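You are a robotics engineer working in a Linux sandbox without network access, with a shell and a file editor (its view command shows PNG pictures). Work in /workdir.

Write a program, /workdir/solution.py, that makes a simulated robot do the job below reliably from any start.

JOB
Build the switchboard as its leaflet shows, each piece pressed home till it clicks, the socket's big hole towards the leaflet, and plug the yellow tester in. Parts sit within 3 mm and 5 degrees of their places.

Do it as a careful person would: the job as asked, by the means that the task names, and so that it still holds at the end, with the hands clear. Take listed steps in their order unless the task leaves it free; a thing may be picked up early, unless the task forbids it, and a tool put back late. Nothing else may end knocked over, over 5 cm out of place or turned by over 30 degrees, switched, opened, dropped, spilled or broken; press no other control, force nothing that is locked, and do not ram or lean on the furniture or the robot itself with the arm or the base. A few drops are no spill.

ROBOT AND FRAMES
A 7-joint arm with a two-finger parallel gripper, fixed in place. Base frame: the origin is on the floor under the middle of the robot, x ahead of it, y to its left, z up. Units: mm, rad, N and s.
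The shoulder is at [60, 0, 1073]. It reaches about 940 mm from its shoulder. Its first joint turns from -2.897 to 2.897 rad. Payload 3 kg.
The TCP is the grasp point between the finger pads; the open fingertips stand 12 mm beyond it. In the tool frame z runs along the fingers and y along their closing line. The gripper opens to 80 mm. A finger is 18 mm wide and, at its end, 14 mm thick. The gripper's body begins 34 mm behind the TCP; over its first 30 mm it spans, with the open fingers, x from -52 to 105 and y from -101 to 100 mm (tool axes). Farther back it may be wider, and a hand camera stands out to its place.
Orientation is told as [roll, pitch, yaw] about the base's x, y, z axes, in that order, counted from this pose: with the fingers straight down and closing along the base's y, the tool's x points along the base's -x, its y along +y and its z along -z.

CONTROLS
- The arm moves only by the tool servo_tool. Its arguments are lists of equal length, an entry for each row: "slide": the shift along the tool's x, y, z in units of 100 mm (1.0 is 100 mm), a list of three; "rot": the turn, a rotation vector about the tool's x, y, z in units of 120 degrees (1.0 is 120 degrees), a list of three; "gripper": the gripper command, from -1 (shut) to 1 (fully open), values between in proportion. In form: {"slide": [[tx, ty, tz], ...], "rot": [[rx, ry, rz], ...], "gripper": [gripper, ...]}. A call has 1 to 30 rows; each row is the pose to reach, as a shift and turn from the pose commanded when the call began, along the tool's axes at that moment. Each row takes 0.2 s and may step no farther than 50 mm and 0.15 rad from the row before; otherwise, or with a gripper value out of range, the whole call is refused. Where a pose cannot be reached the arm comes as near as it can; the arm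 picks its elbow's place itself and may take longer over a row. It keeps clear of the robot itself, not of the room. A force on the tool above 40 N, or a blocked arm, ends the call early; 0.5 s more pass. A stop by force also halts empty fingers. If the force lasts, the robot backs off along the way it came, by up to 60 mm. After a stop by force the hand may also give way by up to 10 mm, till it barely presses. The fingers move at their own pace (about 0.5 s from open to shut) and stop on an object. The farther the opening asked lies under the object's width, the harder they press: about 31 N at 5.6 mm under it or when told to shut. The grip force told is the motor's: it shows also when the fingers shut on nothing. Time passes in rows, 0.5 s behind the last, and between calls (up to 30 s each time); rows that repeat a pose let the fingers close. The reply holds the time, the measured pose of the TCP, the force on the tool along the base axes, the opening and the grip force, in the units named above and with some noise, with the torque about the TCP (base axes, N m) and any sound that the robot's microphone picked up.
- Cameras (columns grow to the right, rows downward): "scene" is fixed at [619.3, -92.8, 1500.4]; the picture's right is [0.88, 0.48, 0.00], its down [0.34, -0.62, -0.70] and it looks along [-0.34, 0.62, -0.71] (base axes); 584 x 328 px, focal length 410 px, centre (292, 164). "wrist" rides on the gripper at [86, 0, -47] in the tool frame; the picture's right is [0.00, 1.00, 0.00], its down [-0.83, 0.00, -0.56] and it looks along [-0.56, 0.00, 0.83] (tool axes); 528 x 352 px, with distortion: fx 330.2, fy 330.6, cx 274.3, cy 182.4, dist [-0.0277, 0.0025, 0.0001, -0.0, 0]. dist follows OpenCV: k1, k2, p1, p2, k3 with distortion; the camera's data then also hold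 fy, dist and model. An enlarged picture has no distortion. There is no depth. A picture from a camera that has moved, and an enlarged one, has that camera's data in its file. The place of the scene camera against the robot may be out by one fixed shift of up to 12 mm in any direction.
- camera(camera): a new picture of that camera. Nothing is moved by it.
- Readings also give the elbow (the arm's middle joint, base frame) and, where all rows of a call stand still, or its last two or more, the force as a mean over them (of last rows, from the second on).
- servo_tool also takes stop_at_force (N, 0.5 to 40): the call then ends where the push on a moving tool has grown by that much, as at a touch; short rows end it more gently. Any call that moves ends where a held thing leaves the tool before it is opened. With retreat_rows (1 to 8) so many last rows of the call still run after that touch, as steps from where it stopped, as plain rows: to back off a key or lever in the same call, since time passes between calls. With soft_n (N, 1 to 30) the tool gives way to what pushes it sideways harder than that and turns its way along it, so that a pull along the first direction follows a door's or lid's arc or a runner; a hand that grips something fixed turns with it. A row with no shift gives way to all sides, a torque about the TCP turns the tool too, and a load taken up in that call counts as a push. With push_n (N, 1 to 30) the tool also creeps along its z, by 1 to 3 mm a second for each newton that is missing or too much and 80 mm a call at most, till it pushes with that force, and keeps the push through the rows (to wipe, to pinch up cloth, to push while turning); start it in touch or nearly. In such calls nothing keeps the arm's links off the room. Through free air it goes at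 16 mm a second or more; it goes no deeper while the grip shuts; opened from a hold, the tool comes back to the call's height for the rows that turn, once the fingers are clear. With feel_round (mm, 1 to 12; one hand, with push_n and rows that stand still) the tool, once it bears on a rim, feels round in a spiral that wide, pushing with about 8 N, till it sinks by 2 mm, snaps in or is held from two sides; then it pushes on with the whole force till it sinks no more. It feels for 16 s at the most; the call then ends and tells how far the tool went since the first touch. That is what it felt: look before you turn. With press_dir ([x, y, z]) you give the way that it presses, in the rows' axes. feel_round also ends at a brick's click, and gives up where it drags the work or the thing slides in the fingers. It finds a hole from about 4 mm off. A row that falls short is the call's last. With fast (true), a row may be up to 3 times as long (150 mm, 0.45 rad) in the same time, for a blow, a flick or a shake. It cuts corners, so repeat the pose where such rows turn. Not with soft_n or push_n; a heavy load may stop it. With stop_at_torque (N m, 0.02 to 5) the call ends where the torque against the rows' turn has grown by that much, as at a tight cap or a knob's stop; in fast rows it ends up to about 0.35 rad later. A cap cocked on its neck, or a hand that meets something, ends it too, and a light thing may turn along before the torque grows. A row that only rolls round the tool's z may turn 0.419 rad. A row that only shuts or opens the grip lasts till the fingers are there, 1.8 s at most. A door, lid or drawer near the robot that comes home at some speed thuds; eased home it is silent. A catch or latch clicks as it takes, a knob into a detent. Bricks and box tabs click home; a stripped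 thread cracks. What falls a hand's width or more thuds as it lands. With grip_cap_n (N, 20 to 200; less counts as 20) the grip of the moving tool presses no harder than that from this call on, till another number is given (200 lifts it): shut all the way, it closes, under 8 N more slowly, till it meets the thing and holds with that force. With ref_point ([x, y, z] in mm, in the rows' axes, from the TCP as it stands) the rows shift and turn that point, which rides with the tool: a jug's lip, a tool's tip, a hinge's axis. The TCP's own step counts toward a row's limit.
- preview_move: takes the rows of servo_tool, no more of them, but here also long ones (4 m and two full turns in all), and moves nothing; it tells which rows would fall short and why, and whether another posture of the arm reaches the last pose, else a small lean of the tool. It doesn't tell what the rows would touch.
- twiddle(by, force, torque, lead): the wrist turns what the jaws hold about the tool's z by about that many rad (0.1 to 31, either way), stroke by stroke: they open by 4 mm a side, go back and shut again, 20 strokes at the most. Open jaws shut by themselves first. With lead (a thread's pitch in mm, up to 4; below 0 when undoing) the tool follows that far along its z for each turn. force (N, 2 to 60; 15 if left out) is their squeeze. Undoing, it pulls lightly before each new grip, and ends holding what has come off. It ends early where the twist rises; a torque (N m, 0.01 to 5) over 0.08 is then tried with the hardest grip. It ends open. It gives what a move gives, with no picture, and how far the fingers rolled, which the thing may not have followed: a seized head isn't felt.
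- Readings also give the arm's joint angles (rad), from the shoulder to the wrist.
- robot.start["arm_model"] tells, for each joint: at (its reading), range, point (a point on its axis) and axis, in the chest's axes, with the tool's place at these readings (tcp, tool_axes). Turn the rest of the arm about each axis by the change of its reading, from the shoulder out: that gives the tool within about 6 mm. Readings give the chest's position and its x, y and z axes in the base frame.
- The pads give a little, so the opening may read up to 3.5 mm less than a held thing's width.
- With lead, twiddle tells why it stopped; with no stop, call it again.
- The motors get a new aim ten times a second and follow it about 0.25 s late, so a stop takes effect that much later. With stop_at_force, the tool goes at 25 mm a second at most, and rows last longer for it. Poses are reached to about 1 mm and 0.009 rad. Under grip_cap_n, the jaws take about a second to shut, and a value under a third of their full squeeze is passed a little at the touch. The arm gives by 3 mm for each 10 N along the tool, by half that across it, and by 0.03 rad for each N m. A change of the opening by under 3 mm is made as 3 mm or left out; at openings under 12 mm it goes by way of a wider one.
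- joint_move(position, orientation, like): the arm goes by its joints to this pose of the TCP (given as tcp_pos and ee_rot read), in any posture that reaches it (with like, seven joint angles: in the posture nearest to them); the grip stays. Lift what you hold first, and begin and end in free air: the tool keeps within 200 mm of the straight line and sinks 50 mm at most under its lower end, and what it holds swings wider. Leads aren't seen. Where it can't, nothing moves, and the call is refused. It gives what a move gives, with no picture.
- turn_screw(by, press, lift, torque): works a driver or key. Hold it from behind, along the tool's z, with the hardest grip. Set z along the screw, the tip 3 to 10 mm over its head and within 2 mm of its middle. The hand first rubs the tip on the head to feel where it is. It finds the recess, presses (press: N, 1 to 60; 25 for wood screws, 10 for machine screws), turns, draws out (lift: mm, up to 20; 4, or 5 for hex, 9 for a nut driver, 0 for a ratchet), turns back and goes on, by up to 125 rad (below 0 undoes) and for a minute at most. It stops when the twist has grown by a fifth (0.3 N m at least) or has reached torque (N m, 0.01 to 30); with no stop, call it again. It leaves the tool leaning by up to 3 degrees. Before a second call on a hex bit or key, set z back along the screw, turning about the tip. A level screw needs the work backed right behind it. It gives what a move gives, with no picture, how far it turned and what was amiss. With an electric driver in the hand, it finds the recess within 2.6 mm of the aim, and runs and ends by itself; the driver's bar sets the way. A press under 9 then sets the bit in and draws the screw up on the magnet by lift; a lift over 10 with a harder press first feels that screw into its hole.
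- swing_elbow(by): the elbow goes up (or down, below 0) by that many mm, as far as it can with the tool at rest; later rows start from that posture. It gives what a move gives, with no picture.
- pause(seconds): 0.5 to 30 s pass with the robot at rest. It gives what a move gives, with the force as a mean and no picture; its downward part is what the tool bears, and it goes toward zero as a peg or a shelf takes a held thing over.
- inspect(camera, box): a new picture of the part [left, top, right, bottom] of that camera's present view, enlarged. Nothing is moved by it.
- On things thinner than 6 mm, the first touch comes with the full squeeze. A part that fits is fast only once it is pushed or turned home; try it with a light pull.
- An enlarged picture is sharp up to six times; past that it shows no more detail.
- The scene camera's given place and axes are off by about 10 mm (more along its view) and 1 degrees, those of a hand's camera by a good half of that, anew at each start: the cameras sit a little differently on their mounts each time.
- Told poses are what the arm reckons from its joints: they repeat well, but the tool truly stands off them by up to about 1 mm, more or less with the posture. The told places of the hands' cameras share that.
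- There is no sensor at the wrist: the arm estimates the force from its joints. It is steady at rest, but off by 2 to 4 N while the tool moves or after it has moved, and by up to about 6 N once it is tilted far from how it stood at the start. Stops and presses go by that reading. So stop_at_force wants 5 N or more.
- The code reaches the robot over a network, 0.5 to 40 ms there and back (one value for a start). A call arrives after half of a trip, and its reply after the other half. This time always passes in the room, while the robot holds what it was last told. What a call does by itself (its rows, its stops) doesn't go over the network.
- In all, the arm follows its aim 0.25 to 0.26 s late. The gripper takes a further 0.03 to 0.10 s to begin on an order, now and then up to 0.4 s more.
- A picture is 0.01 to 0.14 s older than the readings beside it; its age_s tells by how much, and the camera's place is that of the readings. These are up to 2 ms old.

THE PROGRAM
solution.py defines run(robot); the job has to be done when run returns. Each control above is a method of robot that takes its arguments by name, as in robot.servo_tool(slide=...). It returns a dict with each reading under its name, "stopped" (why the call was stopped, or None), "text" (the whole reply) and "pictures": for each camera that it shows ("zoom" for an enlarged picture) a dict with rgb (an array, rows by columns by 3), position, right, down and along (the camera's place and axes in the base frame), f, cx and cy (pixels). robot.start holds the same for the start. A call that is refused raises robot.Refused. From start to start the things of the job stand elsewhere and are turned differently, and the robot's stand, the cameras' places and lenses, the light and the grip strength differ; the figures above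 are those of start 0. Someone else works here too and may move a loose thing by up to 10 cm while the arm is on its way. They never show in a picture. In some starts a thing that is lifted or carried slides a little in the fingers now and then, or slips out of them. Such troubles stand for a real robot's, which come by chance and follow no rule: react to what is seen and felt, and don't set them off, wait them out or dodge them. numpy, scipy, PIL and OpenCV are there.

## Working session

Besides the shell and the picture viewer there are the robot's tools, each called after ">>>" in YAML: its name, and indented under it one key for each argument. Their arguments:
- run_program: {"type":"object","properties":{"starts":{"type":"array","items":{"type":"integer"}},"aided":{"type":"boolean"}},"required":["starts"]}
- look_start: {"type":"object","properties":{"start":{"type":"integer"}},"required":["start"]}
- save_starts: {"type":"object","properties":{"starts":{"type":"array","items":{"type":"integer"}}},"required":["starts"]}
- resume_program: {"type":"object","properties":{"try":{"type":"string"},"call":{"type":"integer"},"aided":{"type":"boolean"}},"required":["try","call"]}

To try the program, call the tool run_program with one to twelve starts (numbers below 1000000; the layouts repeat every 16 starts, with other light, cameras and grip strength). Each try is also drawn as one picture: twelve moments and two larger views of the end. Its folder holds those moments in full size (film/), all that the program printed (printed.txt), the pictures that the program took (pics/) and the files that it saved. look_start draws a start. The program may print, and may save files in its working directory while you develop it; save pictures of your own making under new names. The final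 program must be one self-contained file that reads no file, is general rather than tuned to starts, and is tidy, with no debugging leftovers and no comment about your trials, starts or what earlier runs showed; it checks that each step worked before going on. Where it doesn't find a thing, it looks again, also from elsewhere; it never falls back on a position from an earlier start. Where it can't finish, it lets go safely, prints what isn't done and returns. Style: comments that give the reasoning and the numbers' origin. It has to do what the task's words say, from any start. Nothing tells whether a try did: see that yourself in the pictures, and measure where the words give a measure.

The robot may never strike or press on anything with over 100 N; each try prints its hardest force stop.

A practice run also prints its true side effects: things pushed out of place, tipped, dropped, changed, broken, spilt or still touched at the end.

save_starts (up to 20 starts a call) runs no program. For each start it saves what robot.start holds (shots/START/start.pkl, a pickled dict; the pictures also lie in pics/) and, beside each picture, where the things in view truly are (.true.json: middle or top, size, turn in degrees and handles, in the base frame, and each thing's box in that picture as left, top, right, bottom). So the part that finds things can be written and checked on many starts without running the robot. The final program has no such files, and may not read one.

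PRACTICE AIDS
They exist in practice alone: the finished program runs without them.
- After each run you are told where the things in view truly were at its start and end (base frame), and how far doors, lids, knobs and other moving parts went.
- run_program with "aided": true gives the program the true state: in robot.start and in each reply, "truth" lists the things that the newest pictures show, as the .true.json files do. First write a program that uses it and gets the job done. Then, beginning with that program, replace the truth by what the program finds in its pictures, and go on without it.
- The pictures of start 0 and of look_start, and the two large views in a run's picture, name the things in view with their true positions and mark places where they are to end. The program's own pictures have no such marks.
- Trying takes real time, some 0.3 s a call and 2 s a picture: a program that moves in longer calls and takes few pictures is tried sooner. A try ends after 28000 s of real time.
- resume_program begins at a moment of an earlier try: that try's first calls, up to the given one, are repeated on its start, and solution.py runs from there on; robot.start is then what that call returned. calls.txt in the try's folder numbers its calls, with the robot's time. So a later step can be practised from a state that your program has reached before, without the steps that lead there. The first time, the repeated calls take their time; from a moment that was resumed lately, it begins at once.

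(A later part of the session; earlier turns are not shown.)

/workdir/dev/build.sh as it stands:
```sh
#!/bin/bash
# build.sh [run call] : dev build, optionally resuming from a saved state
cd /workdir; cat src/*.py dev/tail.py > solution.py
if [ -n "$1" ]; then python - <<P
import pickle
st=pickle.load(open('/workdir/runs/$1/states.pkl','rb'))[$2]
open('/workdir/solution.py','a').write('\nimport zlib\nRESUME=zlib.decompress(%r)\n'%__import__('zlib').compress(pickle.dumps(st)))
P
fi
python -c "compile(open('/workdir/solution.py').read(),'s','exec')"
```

```bash
cd /workdir && dev/build.sh && wc -l solution.py src/*.py && python -c "import ast;ast.parse(open('solution.py').read())" && ls runs | tail -20 && df -h /workdir | tail -1
```

```text
  2530 solution.py
   185 src/a_geom.py
    59 src/b_shapes.py
   216 src/c_fit.py
   105 src/d0_box.py
   106 src/d1_colour.py
   222 src/d2_find.py
   188 src/e_arm.py
   208 src/f_scene.py
   111 src/g_hand.py
   115 src/h_pilot.py
   333 src/i_grips.py
   156 src/j_look.py
   273 src/k_handle.py
   144 src/l_job.py
  4951 total
018_start37
018_start39
018_start40
019_start33
019_start34
019_start37
019_start40
020_start39
021_start32
021_start35
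021_start38
021_start41
021_start42
021_start43
022_start32
022_start33
022_start43
022_start44
022_start45
022_start47
/dev/vda        252G  4.6G   77G   6% /
```

```bash
cd /workdir && cat src/l_job.py dev/tail.py
```

```text
# ======================================================================
# The job
# ======================================================================
class Job:
    """Decides what to do next, from the scene as it is known."""
    AWKWARD = 4.0           # a pick that costs more has under 4.5 mm of room and a poor hold
    RISKY = 7.0             # and here next to no room; only then is a shove the surer way
    MOST_STEPS = 70         # ten parts, at the worst shoved, turned twice and mounted, and as many mishaps
    MOST_TROUBLES = 5       # in a row

    def __init__(self, robot):
        self.hand = Hand(robot)
        self.pilot = Pilot(self.hand)
        self.eyes = Surveyor(self.hand, self.pilot)
        self.handler = Handler(self.hand, self.pilot, self.eyes)
        # A picture that shows nothing of what is sought can also leave a fit without data.
        self.mishaps = (Trouble, robot.Refused, ValueError, IndexError, cv2.error)

    @property
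    def scene(self):
        return self.eyes.scene

    def loose(self):
        return [part for part in self.scene.parts if not part.mounted and part.T is not None]

    def planner(self, part, without=(), extra=()):
        return Planner(self.pilot, self.scene, part, self.scene.terrain([part, *without], extra))

    def must_go_early(self, part):
        """Whether the growing board would run into the part, or bar the hand from it."""
        scene = self.scene
        x, y, z = np.abs(apply(inv(scene.table) @ part.T, part.shape.points)).T
        # The tester is lifted last, and would catch under the cover's overhang from any height.
        if ((x < COVER.high[0] + 4) & (y < COVER.high[1] + 4) & ((z > BOX_HEIGHT - 6) | (part.shape is TESTER))).any():
            return True
        board = [(other.shape, scene.board @ other.seat) for other in scene.parts[:scene.parts.index(part)]]
        later = self.planner(part, self.loose(), board).ease()
        return later > self.RISKY or (later > self.AWKWARD and later > self.planner(part, self.loose()).ease() + 1)

    def in_seat(self, part):
        """The seat pose that the part lies in without being home, if it does."""
        for seat in self.scene.seats(part):
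            x, y, z = (inv(seat) @ part.T)[:3, 3]
            if np.hypot(x, y) < 2.5 and z < 12 and apart(seat, part.T)[1] < 0.15:
                return seat
        return None

    def choose(self, part, may_mount, waiting=()):
        """The next step for the part, or for a neighbour that is in its way, as a function to call."""
        if part.shape is TESTER and not part.examined:      # how it has rolled shows only close up
            return lambda: self.eyes.recheck(part)
        planner = self.planner(part)
        ease = planner.ease()
        move = planner.move(may_mount)
        if move is None or ease > self.AWKWARD:
            shove = planner.shove(ease) if part.shape not in REST_HEIGHT and (move is None or ease > self.RISKY) else None
            limit = shove.cost if shove else ease if move else np.inf
            relief = {other: 1.5 + self.planner(part, [other]).ease() for other in self.loose()
                      if other not in (part, *waiting) and other.shape not in REST_HEIGHT
                      and np.linalg.norm(other.middle - part.middle) < part.shape.radius + 100}
            for other in sorted(relief, key=relief.get):
                step = relief[other] < limit and self.choose(other, False, (*waiting, part))
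                if step:
                    return step
            if shove:
                return lambda: self.handler.shove(shove) if part.examined else self.eyes.recheck(part)
        return move and (lambda: self.carry_out(move))

    def carry_out(self, move):
        planned = move.goal @ inv(move.part.T) @ move.grip.tool(move.part.T)
        if not self.handler.pick(move.part, move.grip):
            return
        if move.mounts:
            self.handler.mount(move.goal)
        else:
            self.handler.set_down(move.goal, planned)

    def next_step(self):
        self.handler.check_board()
        part = self.undone()[0]
        if part.shape in (GRID, COVER):
            for other in self.loose():
                step = other.shape not in REST_HEIGHT and self.must_go_early(other) and self.choose(other, False)
                if step:
                    return step
        if part.T is None:
            raise Trouble(f'the {part.name} is not to be seen')
        seat = self.in_seat(part)
        if seat is not None and part.presses < 2:
            return lambda: self.handler.press_home(part, seat)
        step = self.choose(part, True)
        if not step and part.examined:
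            raise Trouble(f'there is no way to take the {part.name}')
        return step or (lambda: self.eyes.recheck(part))

    def undone(self):
        return [part for part in (self.scene.parts if self.scene else kit()) if not part.mounted]

    def work(self):
        """Step by step; after any trouble the hand gets clear and the table is looked at anew."""
        troubles = 0            # since the last step that went well
        for _ in range(self.MOST_STEPS):
            if not self.undone() or troubles > self.MOST_TROUBLES:
                return
            try:
                if not self.eyes.ready:
                    self.eyes.first_look(troubles)
                elif troubles:
                    self.handler.back_out()
                    self.eyes.survey(troubles - 1)
                self.handler.aim = None
                self.next_step()()
                troubles = 0
            except self.mishaps as trouble:
                print('Looking again:', trouble)
                troubles += 1
                if self.handler.aim is not None:
                    self.scene.setbacks.append(self.handler.aim)

    def withdraw(self):
        """Put down what is still held, and lift the hand clear."""
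        try:
            self.handler.back_out()
        except self.mishaps:
            self.handler.let_go()

    def report(self):
        if self.undone():
            return 'Not done: ' + ', '.join(part.name for part in self.undone())
        with contextlib.suppress(*self.mishaps):
            if self.eyes.looks_built():
                return 'The switchboard is built.'
        return 'All parts were pressed home, but the last look could not confirm it.'


def run(robot):
    job = Job(robot)
    try:
        job.work()
    finally:
        job.withdraw()
        print(job.report())


import pickle, time, traceback
LOG=[]; SHOTS=[]
np.set_printoptions(precision=2,suppress=True,linewidth=170)
def _overlay(v,things,others=()):
    im=np.ascontiguousarray((255*np.clip(v.rgb/max(np.percentile(v.rgb,99.5),1),0,1)**0.75).astype(np.uint8))
    for s,T in things:
        i=seen_edges(v,s,T,[t for t in things if t[1] is not T]+list(others))
        h=s.tangents[i]*s.lengths[i,None]*0.2
        for a,b in zip(v.project(apply(T,s.points[i]-h)),v.project(apply(T,s.points[i]+h))):
            cv2.line(im,tuple((a*16).astype(int).tolist()),tuple((b*16).astype(int).tolist()),(255,0,255),1,cv2.LINE_AA,4)
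    return im
def shot(tag,things):
    if not LOG: return
    v=LOG[-1]['view']; im=_overlay(v,things)
    cv2.putText(im,tag,(4,14),0,0.5,(255,255,0),1,cv2.LINE_AA); cv2.imwrite('ov_%03d.jpg'%(len(LOG)-1),im[...,::-1]); LOG[-1]['things']=[(NAMES[s],T) for s,T in things]; LOG[-1]['tag']=tag
NAMES={v:k for k,v in list(globals().items()) if isinstance(v,Shape)}
_pic=Hand.picture
def _picture(self,*a,**k):
    v=_pic(self,*a,**k); LOG and LOG[-1].pop('view',0); LOG.append(dict(view=v,pic=dict(rgb=v.rgb,position=v.told[:3,3],right=v.told[:3,0],down=v.told[:3,1],along=v.told[:3,2],f=v.told_f,cx=v.centre[0]+.5,cy=v.centre[1]+.5),T=self.T,opening=self.opening,q=self.q,lens=self.lens.error.copy(),call=CALLS[0])); return v
Hand.picture=_picture
CALLS=[0]
class Spy:
    def __init__(s,r): s.r=r; s.start=r.start; s.Refused=r.Refused
    def __getattr__(s,n):
        f=getattr(s.r,n)
        def g(**k):
            CALLS[0]+=1; return f(**k)
        return g
def dump():
    pickle.dump([{k:x for k,x in e.items() if k!='view'} for e in LOG],open('log.pkl','wb'))
def state(h,S):
    return dict(call=CALLS[0],lens=h.lens.error.copy(),asked=h.asked,scene={k:(v.astype(np.int16) if k=='clutter' else list(v) if k=='setbacks' else v) for k,v in S.__dict__.items() if k not in('parts','block')},parts=[{k:v for k,v in p.__dict__.items() if k not in ('shape',)} for p in S.parts+[S.block]])
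def restore(h,st):
    S=Scene(st['scene']['board']); S.__dict__.update(st['scene']); S.clutter=S.clutter.astype(np.float32); h.lens.error=st['lens'].copy(); h.lens.freeze(); h.asked=st['asked']
    for p,d in zip(S.parts+[S.block],st['parts']): p.__dict__.update(d)
    return S

def _wrap(cls,name,before=None,after=None):
    f=getattr(cls,name)
    def g(self,*a,**k):
        c=before(self,*a,**k) if before else None
        try: return f(self,*a,**k)
        finally:
            if after: after(self,c,*a,**k)
    setattr(cls,name,g)
JOB=[None]; STATES={}; VERBOSE=[]
def say(*a): open('verbose.txt','a').write(' '.join(str(x) for x in (CALLS[0],f'p{len(LOG)-1}')+a)+'\n')
def loc(p): L=inv(JOB[0].scene.table)@p.T; return f'{apply(L,p.shape.middle).round()} tilt {np.degrees(np.arccos(L[2,2].clip(-1,1))):.0f}'
def _conf(s,c,p): shot('confirm',[(p.shape,p.T)]); b=max(LAST,key=lambda x:x.support); say(' confirm %.1fmm %.1fd sup %.2f share %.2f'%(apart(c,p.T)[0],np.degrees(apart(c,p.T)[1]),b.support,b.share),'NO' if p.T is c else '')
_wrap(Surveyor,'confirm',lambda s,p:p.T,_conf)
_wrap(Surveyor,'examine',lambda s,p,*a:p.T,lambda s,c,p,*a:(shot('examine',[(p.shape,p.T)]),say(' examine',p.name,loc(p),'%.1fmm %.1fd'%(apart(c,p.T)[0],np.degrees(apart(c,p.T)[1])))) if p.T is not None else say(' examine LOST',p.name))
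_fe=fit_edges; FITS=[None]
def fit_edges(fits,*a,**k):
    if k.get('lens') is not None: FITS[0]=fits
    return _fe(fits,*a,**k)
def _lih0(s,*a): FITS[0]=None; return s.hold
def _lih(s,c,*a):
    if FITS[0] is None: return
    f,b=(FITS[0]+[None])[:2]; shot('hand',[(x.shape,x.T) for x in FITS[0] if x and NAMES.setdefault(x.shape,'built')]); R=s.hand.T[:3,:3]; d=np.r_[apply(f.T,f.shape.middle)-apply(s.hand.T@c,f.shape.middle),rotvec(f.T[:3,:3]@(s.hand.T@c)[:3,:3].T)]
    LOG[-1]['prior']=c; say(' inhand',(d[:3]@R).round(1),np.degrees(d[3:]@R).round(1),'sup %.2f'%f.support,*((b.strayed()[:3].round(1),'%.2f'%b.support) if b else ()))
_wrap(Handler,'look_in_hand',_lih0,_lih)
_wrap(Handler,'pick',lambda s,p,g:say('PICK',p.name,loc(p),'xyz'[np.abs(g.closing).argmax()],f'w{g.width:.0f} l{np.degrees(g.lean):.0f} d{g.depth} o{g.opening:.0f}'),lambda s,c,p,g:say(' w',s.hand.opening))
_wrap(Handler,'shove',lambda s,v:say('SHOVE',v.part.name,loc(v.part),'top' if v.on_top else 'behind',(v.way@s.scene.board[:3,:3]).round()))
_wrap(Handler,'set_down',lambda s,g,*a:say('LAY',(inv(s.scene.table)@g)[:3,3].round()))
_wrap(Handler,'mount',lambda s,g:say('MOUNT'))
_wrap(Handler,'press_home',lambda s,p,*a:say('PRESS',p.name))
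_wrap(Handler,'back_out',lambda s:say('BACKOUT'))
_wrap(Surveyor,'_map',None,lambda s,c,v:say('MAP missing',[p.name for p in s.scene.parts+[s.scene.block] if p.T is None]))
_wrap(Hand,'feel',None,lambda s,c,T,*a:say(' feel short',(s.T-T)[:3,3].round(1),'STOP') if s.reading['stopped'] else None)
_hp=Hand.press
def _hp1(s,*a,**k):
    c=s.T; d=_hp(s,*a,**k); say(' press',list(k),(d-c)[:3,3].round(1),'z %.1f'%(inv(JOB[0].scene.board)@d)[2,3],'clicks',s.clicks); return d
Hand.press=_hp1
_si=Sighting.__init__
LAST=[]
def _si1(s,*a,**k): _si(s,*a,**k); LAST.append(s); del LAST[:-7]
Sighting.__init__=_si1
_note0=Hand._note
def _note1(s,r):
    if 'heard' in r['text']: say(' HEARD',r['text'].partition('heard:')[2].split('\n')[0])
    if r['stopped'] and 'as was asked' not in r['stopped']: say(' STOPPED',r['stopped'][:150])
    return _note0(s,r)
Hand._note=_note1
def _ns(s): STATES[CALLS[0]]=state(s.hand,s.scene); say('--- state')
_wrap(Job,'next_step',_ns)
_print=print
def print(*a,**k):
    say('PRINT',*a); _print(*a,**k)
    if isinstance(a[-1],Exception) and not isinstance(a[-1],Trouble): say(traceback.format_exc()); _print(traceback.format_exc())
_fe2=fit_edges
def fit_edges(fits,*a,**k):
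    r=_fe2(fits,*a,**k); FITS[1:]=[fits[0]]; return r
_wrap(Surveyor,'looks_built',None,lambda s,c:say('LASTLOOK %.2f'%FITS[1].support))
_run=run
RESUME=None
def run(robot):
    robot=Spy(robot); init=Job.__init__
    def init2(s,r): init(s,r); JOB[0]=s
    Job.__init__=init2
    if RESUME:
        st=pickle.loads(RESUME); CALLS[0]=st['call']; robot.start.setdefault('pictures',{}).setdefault('wrist',dict(rgb=np.zeros((352,528,3)),f=330.,cx=270.,cy=180.))
        def fl(s,*a): s.ready=True; s.scene=restore(s.hand,st); s.pilot.terrain=s.scene.terrain()
        Surveyor.first_look=fl
    try: _run(robot)
    except Exception: traceback.print_exc(file=__import__('sys').stdout); say(traceback.format_exc())
    finally:
        dump(); pickle.dump(STATES,open('states.pkl','wb')); say('peak MB',__import__('resource').getrusage(0).ru_maxrss//1024,'cpu',round(time.process_time()))
```

>>> run_program:
  starts: [56,57,58,59,60,61]

```text
start 56: the program ran to its end; ended at 1333 s after 871 calls; force stops 0; side effects: none; picture: runs/023_start56/film.png
truly, at the start (base frame, mm): module grid middle [752.0, 526.0, 737.0], turned -5.0 degrees; light switch middle [640.0, 337.0, 731.0], turned 25.0 degrees; light switch middle [750.0, 81.0, 731.0], turned 106.0 degrees; bell button middle [814.0, 400.0, 737.0], turned -63.0 degrees; circuit breaker middle [632.0, 429.0, 731.0], turned -89.0 degrees; pilot lamp module middle [515.0, 301.0, 731.0], turned -176.0 degrees; power switch middle [636.0, 256.0, 731.0], turned 126.0 degrees; three-pin module middle [532.0, 235.0, 735.0], turned 80.0 degrees; cover plate middle [500.0, 71.0, 730.0], turned -149.0 degrees; socket tester middle [796.0, 156.0, 741.0], turned 4.0 degrees; plate rest middle [615.0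, 95.0, 723.0], turned -81.0 degrees; valve body middle [661.0, -120.0, 740.0], turned -90.0 degrees; plunger middle [605.0, -240.0, 739.0], turned -90.0 degrees
truly, at the end (base frame, mm): module grid middle [720.0, 295.0, 773.0], turned -90.0 degrees; light switch middle [720.0, 374.0, 772.0], turned -90.0 degrees; light switch middle [720.0, 352.0, 773.0], turned 90.0 degrees; bell button middle [720.0, 329.0, 772.0], turned -90.0 degrees; circuit breaker middle [721.0, 306.0, 771.0], turned 90.0 degrees; pilot lamp module middle [721.0, 283.0, 771.0], turned -90.0 degrees; power switch middle [721.0, 261.0, 772.0], turned -90.0 degrees; three-pin module middle [720.0, 226.0, 770.0], turned -90.0 degrees; cover plate middle [720.0, 295.0, 777.0], turned 90.0 degrees; socket tester middle [720.0, 226.0, 789.0], turned -90.0 degrees; pin block middle [835.0, 205.0, 731.0], turned -90.0 degrees; switchboard leaflet middle [991.0, 290.0, 853.0], turned -90.0 degrees; plate rest middle [615.0, 95.0, 723.0], turned -82.0 degrees; plate rest middle [752.0, 526.0, 727.0], turned -95.0 degrees; diaphragm middle [765.0, -85.0, 728.0], turned -90.0 degrees; plunger guide middle [835.0, -85.0, 746.0], turned -90.0 degrees
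Looking again: the pilot lamp is not properly in the fingers
Looking again: a move was stopped: the held thing left the tool; the commanded pose is now the measured one
Looking again: the cover is not properly in the fingers
The switchboard is built.

start 57: the program ran to its end; ended at 2551 s after 1661 calls; force stops 2, the hardest at 40 N; side effects: none; picture: runs/023_start57/film.png
truly, at the start (base frame, mm): module grid middle [683.0, 318.0, 737.0], turned -2.0 degrees; light switch middle [785.0, 223.0, 737.0], turned 4.0 degrees; light switch middle [639.0, 213.0, 731.0], turned 75.0 degrees; bell button middle [844.0, 183.0, 731.0], turned 27.0 degrees; circuit breaker middle [465.0, 30.0, 731.0], turned 140.0 degrees; pilot lamp module middle [603.0, 94.0, 731.0], turned -100.0 degrees; power switch middle [546.0, 212.0, 731.0], turned 92.0 degrees; three-pin module middle [812.0, 93.0, 735.0], turned -34.0 degrees; cover plate middle [611.0, -104.0, 730.0], turned -14.0 degrees; socket tester middle [808.0, -151.0, 748.0], turned -83.0 degrees; valve body middle [661.0, -320.0, 740.0], turned -90.0 degrees; plunger middle [605.0, -440.0, 739.0], turned -90.0 degrees; plunger middle [605.0, -480.0, 739.0], turned -90.0 degrees; plate rest middle [720.0, -125.0, 723.0], turned -90.0 degrees; red terminal cap middle [605.0, -525.0, 738.0], turned -90.0 degrees; small parts board middle [605.0, -525.0, 727.0], turned -90.0 degrees
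truly, at the end (base frame, mm): module grid middle [720.0, 95.0, 773.0], turned -90.0 degrees; light switch middle [720.0, 152.0, 772.0], turned -90.0 degrees; light switch middle [720.0, 175.0, 772.0], turned -90.0 degrees; bell button middle [720.0, 129.0, 771.0], turned -90.0 degrees; circuit breaker middle [720.0, 106.0, 771.0], turned -90.0 degrees; pilot lamp module middle [720.0, 84.0, 771.0], turned -90.0 degrees; power switch middle [720.0, 61.0, 772.0], turned 90.0 degrees; three-pin module middle [720.0, 26.0, 771.0], turned -90.0 degrees; cover plate middle [720.0, 95.0, 777.0], turned -90.0 degrees; socket tester middle [546.0, 54.0, 742.0], turned 172.0 degrees; plate rest middle [720.0, -125.0, 723.0], turned -90.0 degrees; pin block middle [835.0, 5.0, 731.0], turned -90.0 degrees; plate rest middle [683.0, 318.0, 727.0], turned -92.0 degrees; plunger guide middle [835.0, -285.0, 746.0], turned -90.0 degrees; switchboard leaflet middle [989.0, 72.0, 853.0], turned -89.0 degrees
Looking again: the pilot lamp is not properly in the fingers
Looking again: the tester does not go in
Looking again: the cover has come off again
Looking again: the cover does not click home
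Looking again: the cover does not click home
Not done: cover, tester

start 58: the program ran to its end; ended at 1090 s after 757 calls; force stops 4, the hardest at 40 N; side effects: none; picture: runs/023_start58/film.png
truly, at the start (base frame, mm): module grid middle [734.0, 370.0, 737.0], turned 1.0 degrees; light switch middle [542.0, 172.0, 731.0], turned -26.0 degrees; light switch middle [555.0, 273.0, 731.0], turned -62.0 degrees; bell button middle [895.0, 177.0, 731.0], turned -89.0 degrees; circuit breaker middle [524.0, 65.0, 731.0], turned 52.0 degrees; pilot lamp module middle [681.0, 105.0, 731.0], turned 13.0 degrees; power switch middle [613.0, 180.0, 731.0], turned 156.0 degrees; three-pin module middle [898.0, 74.0, 735.0], turned -84.0 degrees; cover plate middle [658.0, -68.0, 729.0], turned -89.0 degrees; socket tester middle [895.0, 2.0, 747.0], turned -99.0 degrees; valve body middle [711.0, -270.0, 740.0], turned -90.0 degrees; plate rest middle [770.0, -75.0, 723.0], turned -90.0 degrees
truly, at the end (base frame, mm): module grid middle [770.0, 145.0, 773.0], turned -90.0 degrees; light switch middle [770.0, 224.0, 773.0], turned -90.0 degrees; light switch middle [770.0, 202.0, 772.0], turned -90.0 degrees; bell button middle [770.0, 179.0, 771.0], turned 90.0 degrees; circuit breaker middle [770.0, 156.0, 772.0], turned 90.0 degrees; pilot lamp module middle [770.0, 133.0, 772.0], turned 90.0 degrees; power switch middle [770.0, 110.0, 772.0], turned 90.0 degrees; three-pin module middle [770.0, 76.0, 770.0], turned -90.0 degrees; cover plate middle [770.0, 145.0, 777.0], turned -90.0 degrees; socket tester middle [770.0, 76.0, 789.0], turned -90.0 degrees; pin block middle [895.0, 2.0, 731.0], turned -99.0 degrees; plate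 rest middle [734.0, 370.0, 727.0], turned -89.0 degrees; plate rest middle [770.0, -75.0, 723.0], turned -90.0 degrees; switchboard leaflet middle [1049.0, 113.0, 853.0], turned -91.0 degrees
Looking again: a move was stopped: stopped in row 4: the held thing left the tool; the commanded pose is now the measured one
Looking again: the tester is not properly in the fingers
Looking again: a move was stopped: stopped in row 1: the held thing left the tool; the commanded pose is now the measured one
The switchboard is built.

start 59: the program ran to its end; ended at 913 s after 649 calls; force stops 1, the hardest at 40 N; side effects: none; picture: runs/023_start59/film.png
truly, at the start (base frame, mm): module grid middle [330.0, 711.0, 737.0], turned 46.0 degrees; light switch middle [406.0, 482.0, 731.0], turned -134.0 degrees; light switch middle [480.0, 738.0, 731.0], turned -153.0 degrees; bell button middle [477.0, 405.0, 731.0], turned 87.0 degrees; circuit breaker middle [305.0, 415.0, 731.0], turned 24.0 degrees; pilot lamp module middle [315.0, 517.0, 731.0], turned -12.0 degrees; power switch middle [413.0, 342.0, 731.0], turned -103.0 degrees; three-pin module middle [537.0, 639.0, 735.0], turned 164.0 degrees; cover plate middle [652.0, 293.0, 730.0], turned 47.0 degrees; socket tester middle [442.0, 673.0, 741.0], turned -28.0 degrees; valve body middle [729.0, 206.0, 740.0], turned -45.0 degrees; plunger middle [774.0, 81.0, 739.0], turned -45.0 degrees; plunger middle [803.0, 53.0, 739.0], turned -45.0 degrees; plate rest middle [633.0, 385.0, 723.0], turned -45.0 degrees; red terminal cap middle [834.0, 21.0, 738.0], turned -45.0 degrees; small parts board middle [834.0, 21.0, 727.0], turned -45.0 degrees
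truly, at the end (base frame, mm): module grid middle [477.0, 541.0, 773.0], turned -45.0 degrees; light switch middle [437.0, 582.0, 773.0], turned -45.0 degrees; light switch middle [421.0, 598.0, 772.0], turned -45.0 degrees; bell button middle [453.0, 565.0, 772.0], turned 135.0 degrees; circuit breaker middle [469.0, 549.0, 771.0], turned 135.0 degrees; pilot lamp module middle [486.0, 533.0, 771.0], turned -45.0 degrees; power switch middle [502.0, 517.0, 772.0], turned -45.0 degrees; three-pin module middle [526.0, 493.0, 770.0], turned -45.0 degrees; cover plate middle [477.0, 541.0, 777.0], turned 135.0 degrees; socket tester middle [526.0, 493.0, 789.0], turned -45.0 degrees; pin block middle [622.0, 559.0, 731.0], turned -45.0 degrees; switchboard leaflet middle [659.0, 755.0, 853.0], turned -45.0 degrees; plate rest middle [633.0, 385.0, 723.0], turned -45.0 degrees; plate rest middle [330.0, 711.0, 727.0], turned -44.0 degrees; diaphragm middle [778.0, 304.0, 728.0], turned -45.0 degrees; plunger guide middle [827.0, 354.0, 746.0], turned -45.0 degrees
The switchboard is built.

start 60: the program ran to its end; ended at 893 s after 648 calls; force stops 1, the hardest at 40 N; side effects: none; picture: runs/023_start60/film.png
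truly, at the start (base frame, mm): module grid middle [558.0, 453.0, 737.0], turned 9.0 degrees; light switch middle [548.0, 150.0, 731.0], turned -100.0 degrees; light switch middle [475.0, 326.0, 731.0], turned -37.0 degrees; bell button middle [548.0, 334.0, 731.0], turned -127.0 degrees; circuit breaker middle [514.0, 250.0, 731.0], turned 110.0 degrees; pilot lamp module middle [469.0, 88.0, 731.0], turned 58.0 degrees; power switch middle [796.0, 388.0, 731.0], turned -34.0 degrees; three-pin module middle [756.0, 230.0, 735.0], turned -70.0 degrees; cover plate middle [651.0, -10.0, 729.0], turned -8.0 degrees; socket tester middle [792.0, 144.0, 747.0], turned -81.0 degrees; valve body middle [611.0, -170.0, 740.0], turned -90.0 degrees; plunger middle [555.0, -290.0, 739.0], turned -90.0 degrees; diaphragm middle [715.0, -135.0, 728.0], turned -90.0 degrees; plate rest middle [685.0, 21.0, 723.0], turned -93.0 degrees; diaphragm middle [715.0, -195.0, 728.0], turned -90.0 degrees; plunger middle [555.0, -330.0, 739.0], turned -90.0 degrees
truly, at the end (base frame, mm): module grid middle [670.0, 245.0, 773.0], turned -90.0 degrees; light switch middle [670.0, 325.0, 772.0], turned -90.0 degrees; light switch middle [670.0, 302.0, 772.0], turned -90.0 degrees; bell button middle [670.0, 279.0, 771.0], turned -90.0 degrees; circuit breaker middle [670.0, 256.0, 771.0], turned 90.0 degrees; pilot lamp module middle [670.0, 234.0, 771.0], turned 90.0 degrees; power switch middle [670.0, 211.0, 773.0], turned -90.0 degrees; three-pin module middle [670.0, 177.0, 770.0], turned -90.0 degrees; cover plate middle [670.0, 245.0, 777.0], turned 90.0 degrees; socket tester middle [670.0, 177.0, 789.0], turned -90.0 degrees; pin block middle [792.0, 144.0, 731.0],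 turned -81.0 degrees; switchboard leaflet middle [941.0, 279.0, 853.0], turned -91.0 degrees; plate rest middle [685.0, 20.0, 723.0], turned -93.0 degrees; plate rest middle [558.0, 453.0, 727.0], turned -81.0 degrees
The switchboard is built.

start 61: the program ran to its end; ended at 1057 s after 739 calls; force stops 1, the hardest at 40 N; side effects: none; picture: runs/023_start61/film.png
truly, at the start (base frame, mm): module grid middle [659.0, 532.0, 737.0], turned 0.0 degrees; light switch middle [498.0, 183.0, 731.0], turned 76.0 degrees; light switch middle [771.0, 422.0, 737.0], turned -83.0 degrees; bell button middle [778.0, 330.0, 731.0], turned -87.0 degrees; circuit breaker middle [563.0, 319.0, 731.0], turned -10.0 degrees; pilot lamp module middle [580.0, 402.0, 731.0], turned 177.0 degrees; power switch middle [401.0, 275.0, 731.0], turned -171.0 degrees; three-pin module middle [758.0, 269.0, 735.0], turned 176.0 degrees; cover plate middle [626.0, 67.0, 732.0], turned 5.0 degrees; socket tester middle [748.0, 193.0, 747.0], turned -90.0 degrees
truly, at the end (base frame, mm): module grid middle [670.0, 295.0, 773.0], turned -90.0 degrees; light switch middle [671.0, 352.0, 772.0], turned 90.0 degrees; light switch middle [671.0, 375.0, 773.0], turned -90.0 degrees; bell button middle [671.0, 329.0, 771.0], turned -90.0 degrees; circuit breaker middle [671.0, 306.0, 771.0], turned 90.0 degrees; pilot lamp module middle [671.0, 283.0, 771.0], turned -90.0 degrees; power switch middle [670.0, 261.0, 772.0], turned -90.0 degrees; three-pin module middle [670.0, 226.0, 770.0], turned -90.0 degrees; cover plate middle [670.0, 295.0, 777.0], turned -90.0 degrees; socket tester middle [670.0, 226.0, 789.0], turned -90.0 degrees; pin block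 middle [750.0, 192.0, 731.0], turned -90.0 degrees; switchboard leaflet middle [945.0, 277.0, 853.0], turned -92.0 degrees; plate rest middle [626.0, 67.0, 723.0], turned -85.0 degrees; plate rest middle [659.0, 532.0, 727.0], turned -90.0 degrees
Looking again: the cover is not properly in the fingers
Looking again: the tester is not properly in the fingers
The switchboard is built.
```

```bash
cd /workdir && grep -n "PRINT\|STOPPED\|HEARD\|SHOVE\|LASTLOOK\|MOUNT\|PRESS" runs/023_start57/verbose.txt | cut -c1-220 | head -120
```

```text
9:85 p15 MOUNT
11:98 p16  HEARD  snap
31:153 p21 MOUNT
34:168 p22  STOPPED stopped in row 8: it sank and bears again, or is held from two sides; the commanded pose is now the measured one
37:173 p22 PRESS first light switch
38:180 p22  HEARD  snap
44:194 p23 MOUNT
47:208 p24  STOPPED stopped in row 8: it sank and bears again, or is held from two sides; the commanded pose is now the measured one
50:213 p24 PRESS second light switch
51:220 p24  HEARD  snap
70:278 p29 MOUNT
74:296 p30 PRESS bell button
76:303 p30  HEARD  snap
88:339 p33 MOUNT
91:354 p34  STOPPED stopped in row 8: it sank and bears again, or is held from two sides; the commanded pose is now the measured one
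93:356 p34  STOPPED stopped in row 4: the force on the tool passed its limit at 40 N (the readings are from after the stop); the commanded pose is now the measured one
95:359 p34 PRESS circuit breaker
97:366 p34  HEARD  snap
109:400 p37  STOPPED stopped in row 7: the held thing left the tool; the commanded pose is now the measured one
112:400 p37 PRINT Looking again: the pilot lamp is not properly in the fingers
128:487 p52 MOUNT
131:503 p53  STOPPED stopped in row 4: the force on the tool passed its limit at 40 N (the readings are from after the stop); the commanded pose is now the measured one
133:506 p53 PRESS pilot lamp
135:513 p53  HEARD  snap
148:550 p56 MOUNT
151:564 p57  STOPPED stopped in row 8: it sank and bears again, or is held from two sides; the commanded pose is now the measured one
154:569 p57 PRESS power switch
156:576 p57  HEARD  snap
162:590 p58 MOUNT
166:606 p59 PRESS socket
168:613 p59  HEARD  snap
174:627 p60 MOUNT
176:642 p61 PRESS cover
178:649 p61  STOPPED stopped in row 8: it sank and bears again, or is held from two sides; the commanded pose is now the measured one
180:651 p61  HEARD  snap
195:703 p67 MOUNT
198:719 p68  STOPPED stopped in row 8: it sank and bears again, or is held from two sides; the commanded pose is now the measured one
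201:723 p68  HEARD  pop
204:732 p69  STOPPED stopped in row 8: it sank and bears again, or is held from two sides; the commanded pose is now the measured one
206:734 p69  HEARD  snap
210:745 p70  STOPPED stopped in row 8: it sank and bears again, or is held from two sides; the commanded pose is now the measured one
213:749 p70  HEARD  pop
214:749 p70 PRINT Looking again: the tester does not go in
219:788 p79 PRINT Looking again: the cover has come off again
224:823 p88 PRESS cover
226:833 p88 PRINT Looking again: the cover does not click home
231:867 p97 PRESS cover
233:877 p97 PRINT Looking again: the cover does not click home
445:1661 p221 PRINT Not done: cover, tester
```

```bash
cd /workdir && for s in 56 58 59 60 61; do echo == $s; grep -n -B3 "PRINT\|STOPPED\|LASTLOOK" runs/023_start$s/verbose.txt | cut -c1-200 | grep -v "^--" | head -60; done
```

```text
== 56
16-95 p17 MOUNT
17-104 p18  inhand [ 0.2  0.  -0.2] [-0.1  0.1  0.2] sup 0.82 [ 0.5 -0.2 -0. ] 0.75
18-108 p18  feel short [0.1 0.8 5. ] STOP
19:109 p18  STOPPED stopped in row 8: it sank and bears again, or is held from two sides; the commanded pose is now the measured one
36-160 p21 MOUNT
37-169 p22  inhand [ 0.1 -0.   3.5] [ 0.3 -0.3 -0.2] sup 0.64 [-0.4  0.1  0.2] 0.75
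38-173 p22  feel short [ 0.1 -0.4 21.5] STOP
39:174 p22  STOPPED stopped in row 8: it sank and bears again, or is held from two sides; the commanded pose is now the measured one
66-247 p31 MOUNT
67-255 p32  inhand [ 0.1 -0.  -0.2] [0.  0.4 0. ] sup 0.63 [-0.3  0.1  0.2] 0.71
68-259 p32  feel short [ 0.5  0.4 21.8] STOP
69:260 p32  STOPPED stopped in row 8: it sank and bears again, or is held from two sides; the commanded pose is now the measured one
77-275 p33 MOUNT
78-282 p34  inhand [ 0.2 -0.   0.4] [-0.3 -0.3  0.2] sup 0.76 [-0.3  0.1  0.3] 0.70
79-286 p34  feel short [ 0.1  0.2 15.5] STOP
80:287 p34  STOPPED stopped in row 8: it sank and bears again, or is held from two sides; the commanded pose is now the measured one
95-329 p37 MOUNT
96-339 p38  inhand [ 0. -0. -0.] [ 0.2 -0.  -0.3] sup 0.66 [-0.6 -0.2 -0.1] 0.68
97-343 p38  feel short [ 0.2 -0.  13.7] STOP
98:344 p38  STOPPED stopped in row 8: it sank and bears again, or is held from two sides; the commanded pose is now the measured one
111-377 p40 --- state
112-377 p40 PICK pilot lamp [ -45. -215.   11.] tilt 86 y w45 l-14 d19 o59
113-382 p41  confirm 1.3mm 1.1d sup 0.79 share 0.82 
114:389 p41  STOPPED stopped in row 7: the held thing left the tool; the commanded pose is now the measured one
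115-389 p41  feel short [ 0.4 -0.2 -0.1] STOP
116-389 p41  w 35.3
117:389 p41 PRINT Looking again: the pilot lamp is not properly in the fingers
142-509 p58  confirm 0.8mm 1.1d sup 0.62 share 0.73 
143-516 p58  w 34.2
144-516 p58 LAY [ -30. -116.   10.]
145:517 p58  STOPPED the held thing left the tool; the commanded pose is now the measured one
146:517 p58 PRINT Looking again: a move was stopped: the held thing left the tool; the commanded pose is now the measured one
168-617 p75 MOUNT
169-627 p76  inhand [-0.3 -0.  -0.2] [-0.2  0.3  0. ] sup 0.73 [-0.3 -0.2  0. ] 0.73
170-631 p76  feel short [ 0.4  0.3 21.1] STOP
171:632 p76  STOPPED stopped in row 8: it sank and bears again, or is held from two sides; the commanded pose is now the measured one
192-696 p79  w 21.7
193-696 p79 MOUNT
194-706 p80  inhand [0.3 0.  0.4] [-1.4 -0.5  0.2] sup 0.80 [-0.1 -0.4  0.2] 0.55
195:708 p80  STOPPED stopped in row 1: the held thing left the tool; the commanded pose is now the measured one
196-710 p80  feel short [-0.3  0.2  7.5] STOP
197:710 p80 PRINT Looking again: the cover is not properly in the fingers
224-833 p100 MOUNT
225-844 p101  inhand [0.2 0.  0.2] [-0.6 -0.6 -1.6] sup 0.62 [-0.   0.2  0.5] 0.63
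226-848 p101  feel short [ 0.2 -0.3 14.9] STOP
227:849 p101  STOPPED stopped in row 8: it sank and bears again, or is held from two sides; the commanded pose is now the measured one
231-854 p101 PRESS tester
232-865 p101  press [] [ 0.3  0.1 -0.2] z 55.0 clicks 10
233-866 p101 BACKOUT
234:871 p102 LASTLOOK 0.49
235:871 p102 PRINT The switchboard is built.
== 58
29-132 p18 MOUNT
30-140 p19  inhand [-0.1  0.   3.6] [ 0.9 -0.4  0.2] sup 0.66 [0.2 0.5 0.1] 0.82
31-144 p19  feel short [ 0.5  0.2 15.2] STOP
32:145 p19  STOPPED stopped in row 8: it sank and bears again, or is held from two sides; the commanded pose is now the measured one
33-146 p19  press ['feel_round'] [ 0.  -0.2 -7.6] z 23.7 clicks 1
34-147 p19  HEARD  snap
35:147 p19  STOPPED stopped in row 5: the force on the tool passed its limit at 40 N (the readings are from after the stop); the commanded pose is now the measured one
48-187 p22 MOUNT
49-195 p23  inhand [ 0.1  0.  -0. ] [0.2 0.2 0.4] sup 0.70 [0.3 0.7 0.2] 0.77
50-199 p23  feel short [-0.2  0.3 21.1] STOP
51:200 p23  STOPPED stopped in row 8: it sank and bears again, or is held from two sides; the commanded pose is now the measured one
52-201 p23  press ['feel_round'] [  0.4  -0.3 -13.2] z 22.6 clicks 2
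53:202 p23  STOPPED stopped in row 4: the force on the tool passed its limit at 40 N (the readings are from after the stop); the commanded pose is now the measured one
68-250 p26 MOUNT
69-260 p27  inhand [-0.3  0.  -0. ] [ 0.2 -0.1  0. ] sup 0.73 [0.4 0.2 0.2] 0.84
70-264 p27  feel short [ 0.3  0.1 21.2] STOP
71:265 p27  STOPPED stopped in row 8: it sank and bears again, or is held from two sides; the commanded pose is now the measured one
72-266 p27  press ['feel_round'] [  0.    0.2 -13.9] z 22.1 clicks 3
73:267 p27  STOPPED stopped in row 4: the force on the tool passed its limit at 40 N (the readings are from after the stop); the commanded pose is now the measured one
89-311 p30 MOUNT
90-319 p31  inhand [-0.   0.   0.3] [-0.1 -0.3  0.4] sup 0.73 [0.3 0.4 0.4] 0.74
91-323 p31  feel short [ 0.2  0.2 20.6] STOP
92:324 p31  STOPPED stopped in row 8: it sank and bears again, or is held from two sides; the commanded pose is now the measured one
108-371 p35  inhand [-0.3  0.   0.3] [-0.2 -0.  -0.1] sup 0.78 [0.2 0.3 0.3] 0.77
109-375 p35  feel short [0.5 0.1 8.1] STOP
110-376 p35  HEARD  snap
111:376 p35  STOPPED stopped in row 4: the force on the tool passed its limit at 40 N (the readings are from after the stop); the commanded pose is now the measured one
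124-416 p38 MOUNT
125-424 p39  inhand [ 0.3  0.  -0. ] [0.3 0.4 0. ] sup 0.69 [0.4 1.1 0.2] 0.78
126-428 p39  feel short [ 0.4 -0.7 15.4] STOP
127:429 p39  STOPPED stopped in row 8: it sank and bears again, or is held from two sides; the commanded pose is now the measured one
171-580 p51  confirm 1.3mm 0.2d sup 0.66 share 0.89 
172-587 p51  w 41.8
173-587 p51 MOUNT
174:588 p51  STOPPED stopped in row 4: the held thing left the tool; the commanded pose is now the measured one
175:588 p51 PRINT Looking again: a move was stopped: stopped in row 4: the held thing left the tool; the commanded pose is now the measured one
179-620 p60 --- state
180-620 p60 PICK tester [  -8. -184.   22.] tilt 90 y w42 l46 d14 o56
181-624 p61  confirm 1.3mm 0.8d sup 0.71 share 0.91 
182:631 p61  STOPPED stopped in row 7: the held thing left the tool; the commanded pose is now the measured one
183-631 p61  feel short [ 0.  -0.4 -2. ] STOP
184-631 p61  w 29.2
185:631 p61 PRINT Looking again: the tester is not properly in the fingers
191-669 p71  confirm 1.1mm 0.9d sup 0.71 share 0.93 
192-676 p71  w 42.5
193-676 p71 MOUNT
194:677 p71  STOPPED stopped in row 1: the held thing left the tool; the commanded pose is now the measured one
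195:677 p71 PRINT Looking again: a move was stopped: stopped in row 1: the held thing left the tool; the commanded pose is now the measured one
203-720 p81 MOUNT
204-730 p82  inhand [-0.1  0.  -0.2] [ 0.3 -0.1  0.5] sup 0.74 [0.2 0.4 0.4] 0.65
205-734 p82  feel short [ 0.1 -1.  13.6] STOP
206:735 p82  STOPPED stopped in row 8: it sank and bears again, or is held from two sides; the commanded pose is now the measured one
210-740 p82 PRESS tester
211-751 p82  press [] [ 0.4  0.  -0.1] z 55.0 clicks 10
212-752 p82 BACKOUT
213:757 p83 LASTLOOK 0.55
214:757 p83 PRINT The switchboard is built.
== 59
54-240 p24 MOUNT
55-248 p25  inhand [-0.1  0.   0.2] [ 0.1 -0.4  0.3] sup 0.70 [-0.2  0.6  0.3] 0.76
56-252 p25  feel short [-0.2  0.  12.8] STOP
57:253 p25  STOPPED stopped in row 8: it sank and bears again, or is held from two sides; the commanded pose is now the measured one
104-401 p36 MOUNT
105-408 p37  inhand [-0.1  0.  -0.1] [ 0.1 -0.7 -0. ] sup 0.75 [-0.2  0.4  0.2] 0.79
106-412 p37  feel short [-0.4  0.9  7.7] STOP
107:413 p37  STOPPED stopped in row 4: the force on the tool passed its limit at 40 N (the readings are from after the stop); the commanded pose is now the measured one
160-612 p54 MOUNT
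161-623 p55  inhand [0.2 0.  0.4] [-0.2 -0.3 -0.7] sup 0.68 [-0.2  0.5  0.7] 0.64
162-627 p55  feel short [ 0.3  0.3 21.4] STOP
163:628 p55  STOPPED stopped in row 8: it sank and bears again, or is held from two sides; the commanded pose is now the measured one
167-633 p55 PRESS tester
168-643 p55  press [] [ 0.5  0.4 -0.2] z 55.2 clicks 10
169-644 p55 BACKOUT
170:649 p56 LASTLOOK 0.48
171:649 p56 PRINT The switchboard is built.
== 60
43-194 p23 MOUNT
44-202 p24  inhand [ 0.   0.  -0.3] [0.1 0.2 0.7] sup 0.66 [ 0.5 -0.6 -0.2] 0.82
45-206 p24  feel short [ 0.3 -0.1 13.6] STOP
46:207 p24  STOPPED stopped in row 8: it sank and bears again, or is held from two sides; the commanded pose is now the measured one
47-208 p24  press ['feel_round'] [ 0.   0.6 -6.3] z 22.2 clicks 2
48:209 p24  STOPPED stopped in row 4: the force on the tool passed its limit at 40 N (the readings are from after the stop); the commanded pose is now the measured one
72-278 p29 MOUNT
73-288 p30  inhand [-0.   0.  -0.3] [ 0.5 -0.7  0.2] sup 0.75 [ 0.4 -0.9 -0.2] 0.79
74-292 p30  feel short [ 0.2  0.8 12.6] STOP
75:293 p30  STOPPED stopped in row 8: it sank and bears again, or is held from two sides; the commanded pose is now the measured one
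93-341 p33 MOUNT
94-348 p34  inhand [-0.3  0.  -0.5] [ 0.2 -0.3 -0.1] sup 0.75 [ 0.7 -0.8 -0.3] 0.81
95-352 p34  feel short [ 0.1  0.1 13.5] STOP
96:353 p34  STOPPED stopped in row 8: it sank and bears again, or is held from two sides; the commanded pose is now the measured one
140-488 p43 MOUNT
141-492 p44  inhand [0.1 0.  0.1] [0.2 0.2 0.2] sup 0.66 [ 0.9 -0.3  0.6] 0.82
142-496 p44  feel short [ 0.9 -0.2 21.2] STOP
143:497 p44  STOPPED stopped in row 8: it sank and bears again, or is held from two sides; the commanded pose is now the measured one
158-537 p47 MOUNT
159-544 p48  inhand [ 0.2  0.  -0.1] [-0.4  0.6  0.5] sup 0.79 [ 0.5 -0.1  0.2] 0.81
160-548 p48  feel short [ 0.1  0.1 22.6] STOP
161:549 p48  STOPPED stopped in row 8: it sank and bears again, or is held from two sides; the commanded pose is now the measured one
181-616 p51 MOUNT
182-623 p52  inhand [0.2 0.  0.4] [-0.4 -0.9 -1.4] sup 0.72 [-0.2 -1.   0.3] 0.64
183-627 p52  feel short [-0.2 -0.  21.9] STOP
184:628 p52  STOPPED stopped in row 8: it sank and bears again, or is held from two sides; the commanded pose is now the measured one
188-633 p52 PRESS tester
189-642 p52  press [] [ 0.2  0.  -0.1] z 55.6 clicks 10
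190-643 p52 BACKOUT
191:648 p53 LASTLOOK 0.56
192:648 p53 PRINT The switchboard is built.
== 61
23-115 p16 MOUNT
24-122 p17  inhand [-0.  0.  0.] [0.2 0.  0.1] sup 0.70 [-0.3  0.5  0.1] 0.78
25-126 p17  feel short [ 0.3  0.1 21.3] STOP
26:127 p17  STOPPED stopped in row 8: it sank and bears again, or is held from two sides; the commanded pose is now the measured one
44-173 p20 MOUNT
45-181 p21  inhand [-0.1  0.  -0.1] [ 0.2 -0.1 -0. ] sup 0.73 [-0.5  0.5 -0. ] 0.81
46-185 p21  feel short [0.3 0.3 8.4] STOP
47:186 p21  STOPPED stopped in row 4: the force on the tool passed its limit at 40 N (the readings are from after the stop); the commanded pose is now the measured one
139-489 p42 MOUNT
140-499 p43  inhand [0.1 0.  4.2] [0.4 0.5 0.1] sup 0.69 [-0.3  0.6 -0. ] 0.82
141-503 p43  feel short [ 0.1  0.3 13.6] STOP
142:504 p43  STOPPED stopped in row 8: it sank and bears again, or is held from two sides; the commanded pose is now the measured one
159-549 p46  confirm 1.6mm 2.1d sup 0.86 share 0.56 
160-556 p46  w 21.8
161-556 p46 MOUNT
162:564 p46 PRINT Looking again: the cover is not properly in the fingers
163-564 p46 BACKOUT
164:565 p46  STOPPED stopped in row 7: the held thing left the tool; the commanded pose is now the measured one
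178-650 p60 --- state
179-650 p60 PICK tester [102.  78.  27.] tilt 1 x w42 l0 d16 o56
180-655 p61  confirm 1.5mm 2.0d sup 0.61 share 0.82 
181:662 p61  STOPPED stopped in row 7: the held thing left the tool; the commanded pose is now the measured one
182-662 p61  feel short [ 0.4  0.1 -0.2] STOP
183-662 p61  w 31.9
184:662 p61 PRINT Looking again: the tester is not properly in the fingers
197-723 p72 PRESS tester
198-733 p72  press [] [ 0.6 -0.1 -0.3] z 54.9 clicks 10
199-734 p72 BACKOUT
200:739 p73 LASTLOOK 0.47
201:739 p73 PRINT The switchboard is built.
```

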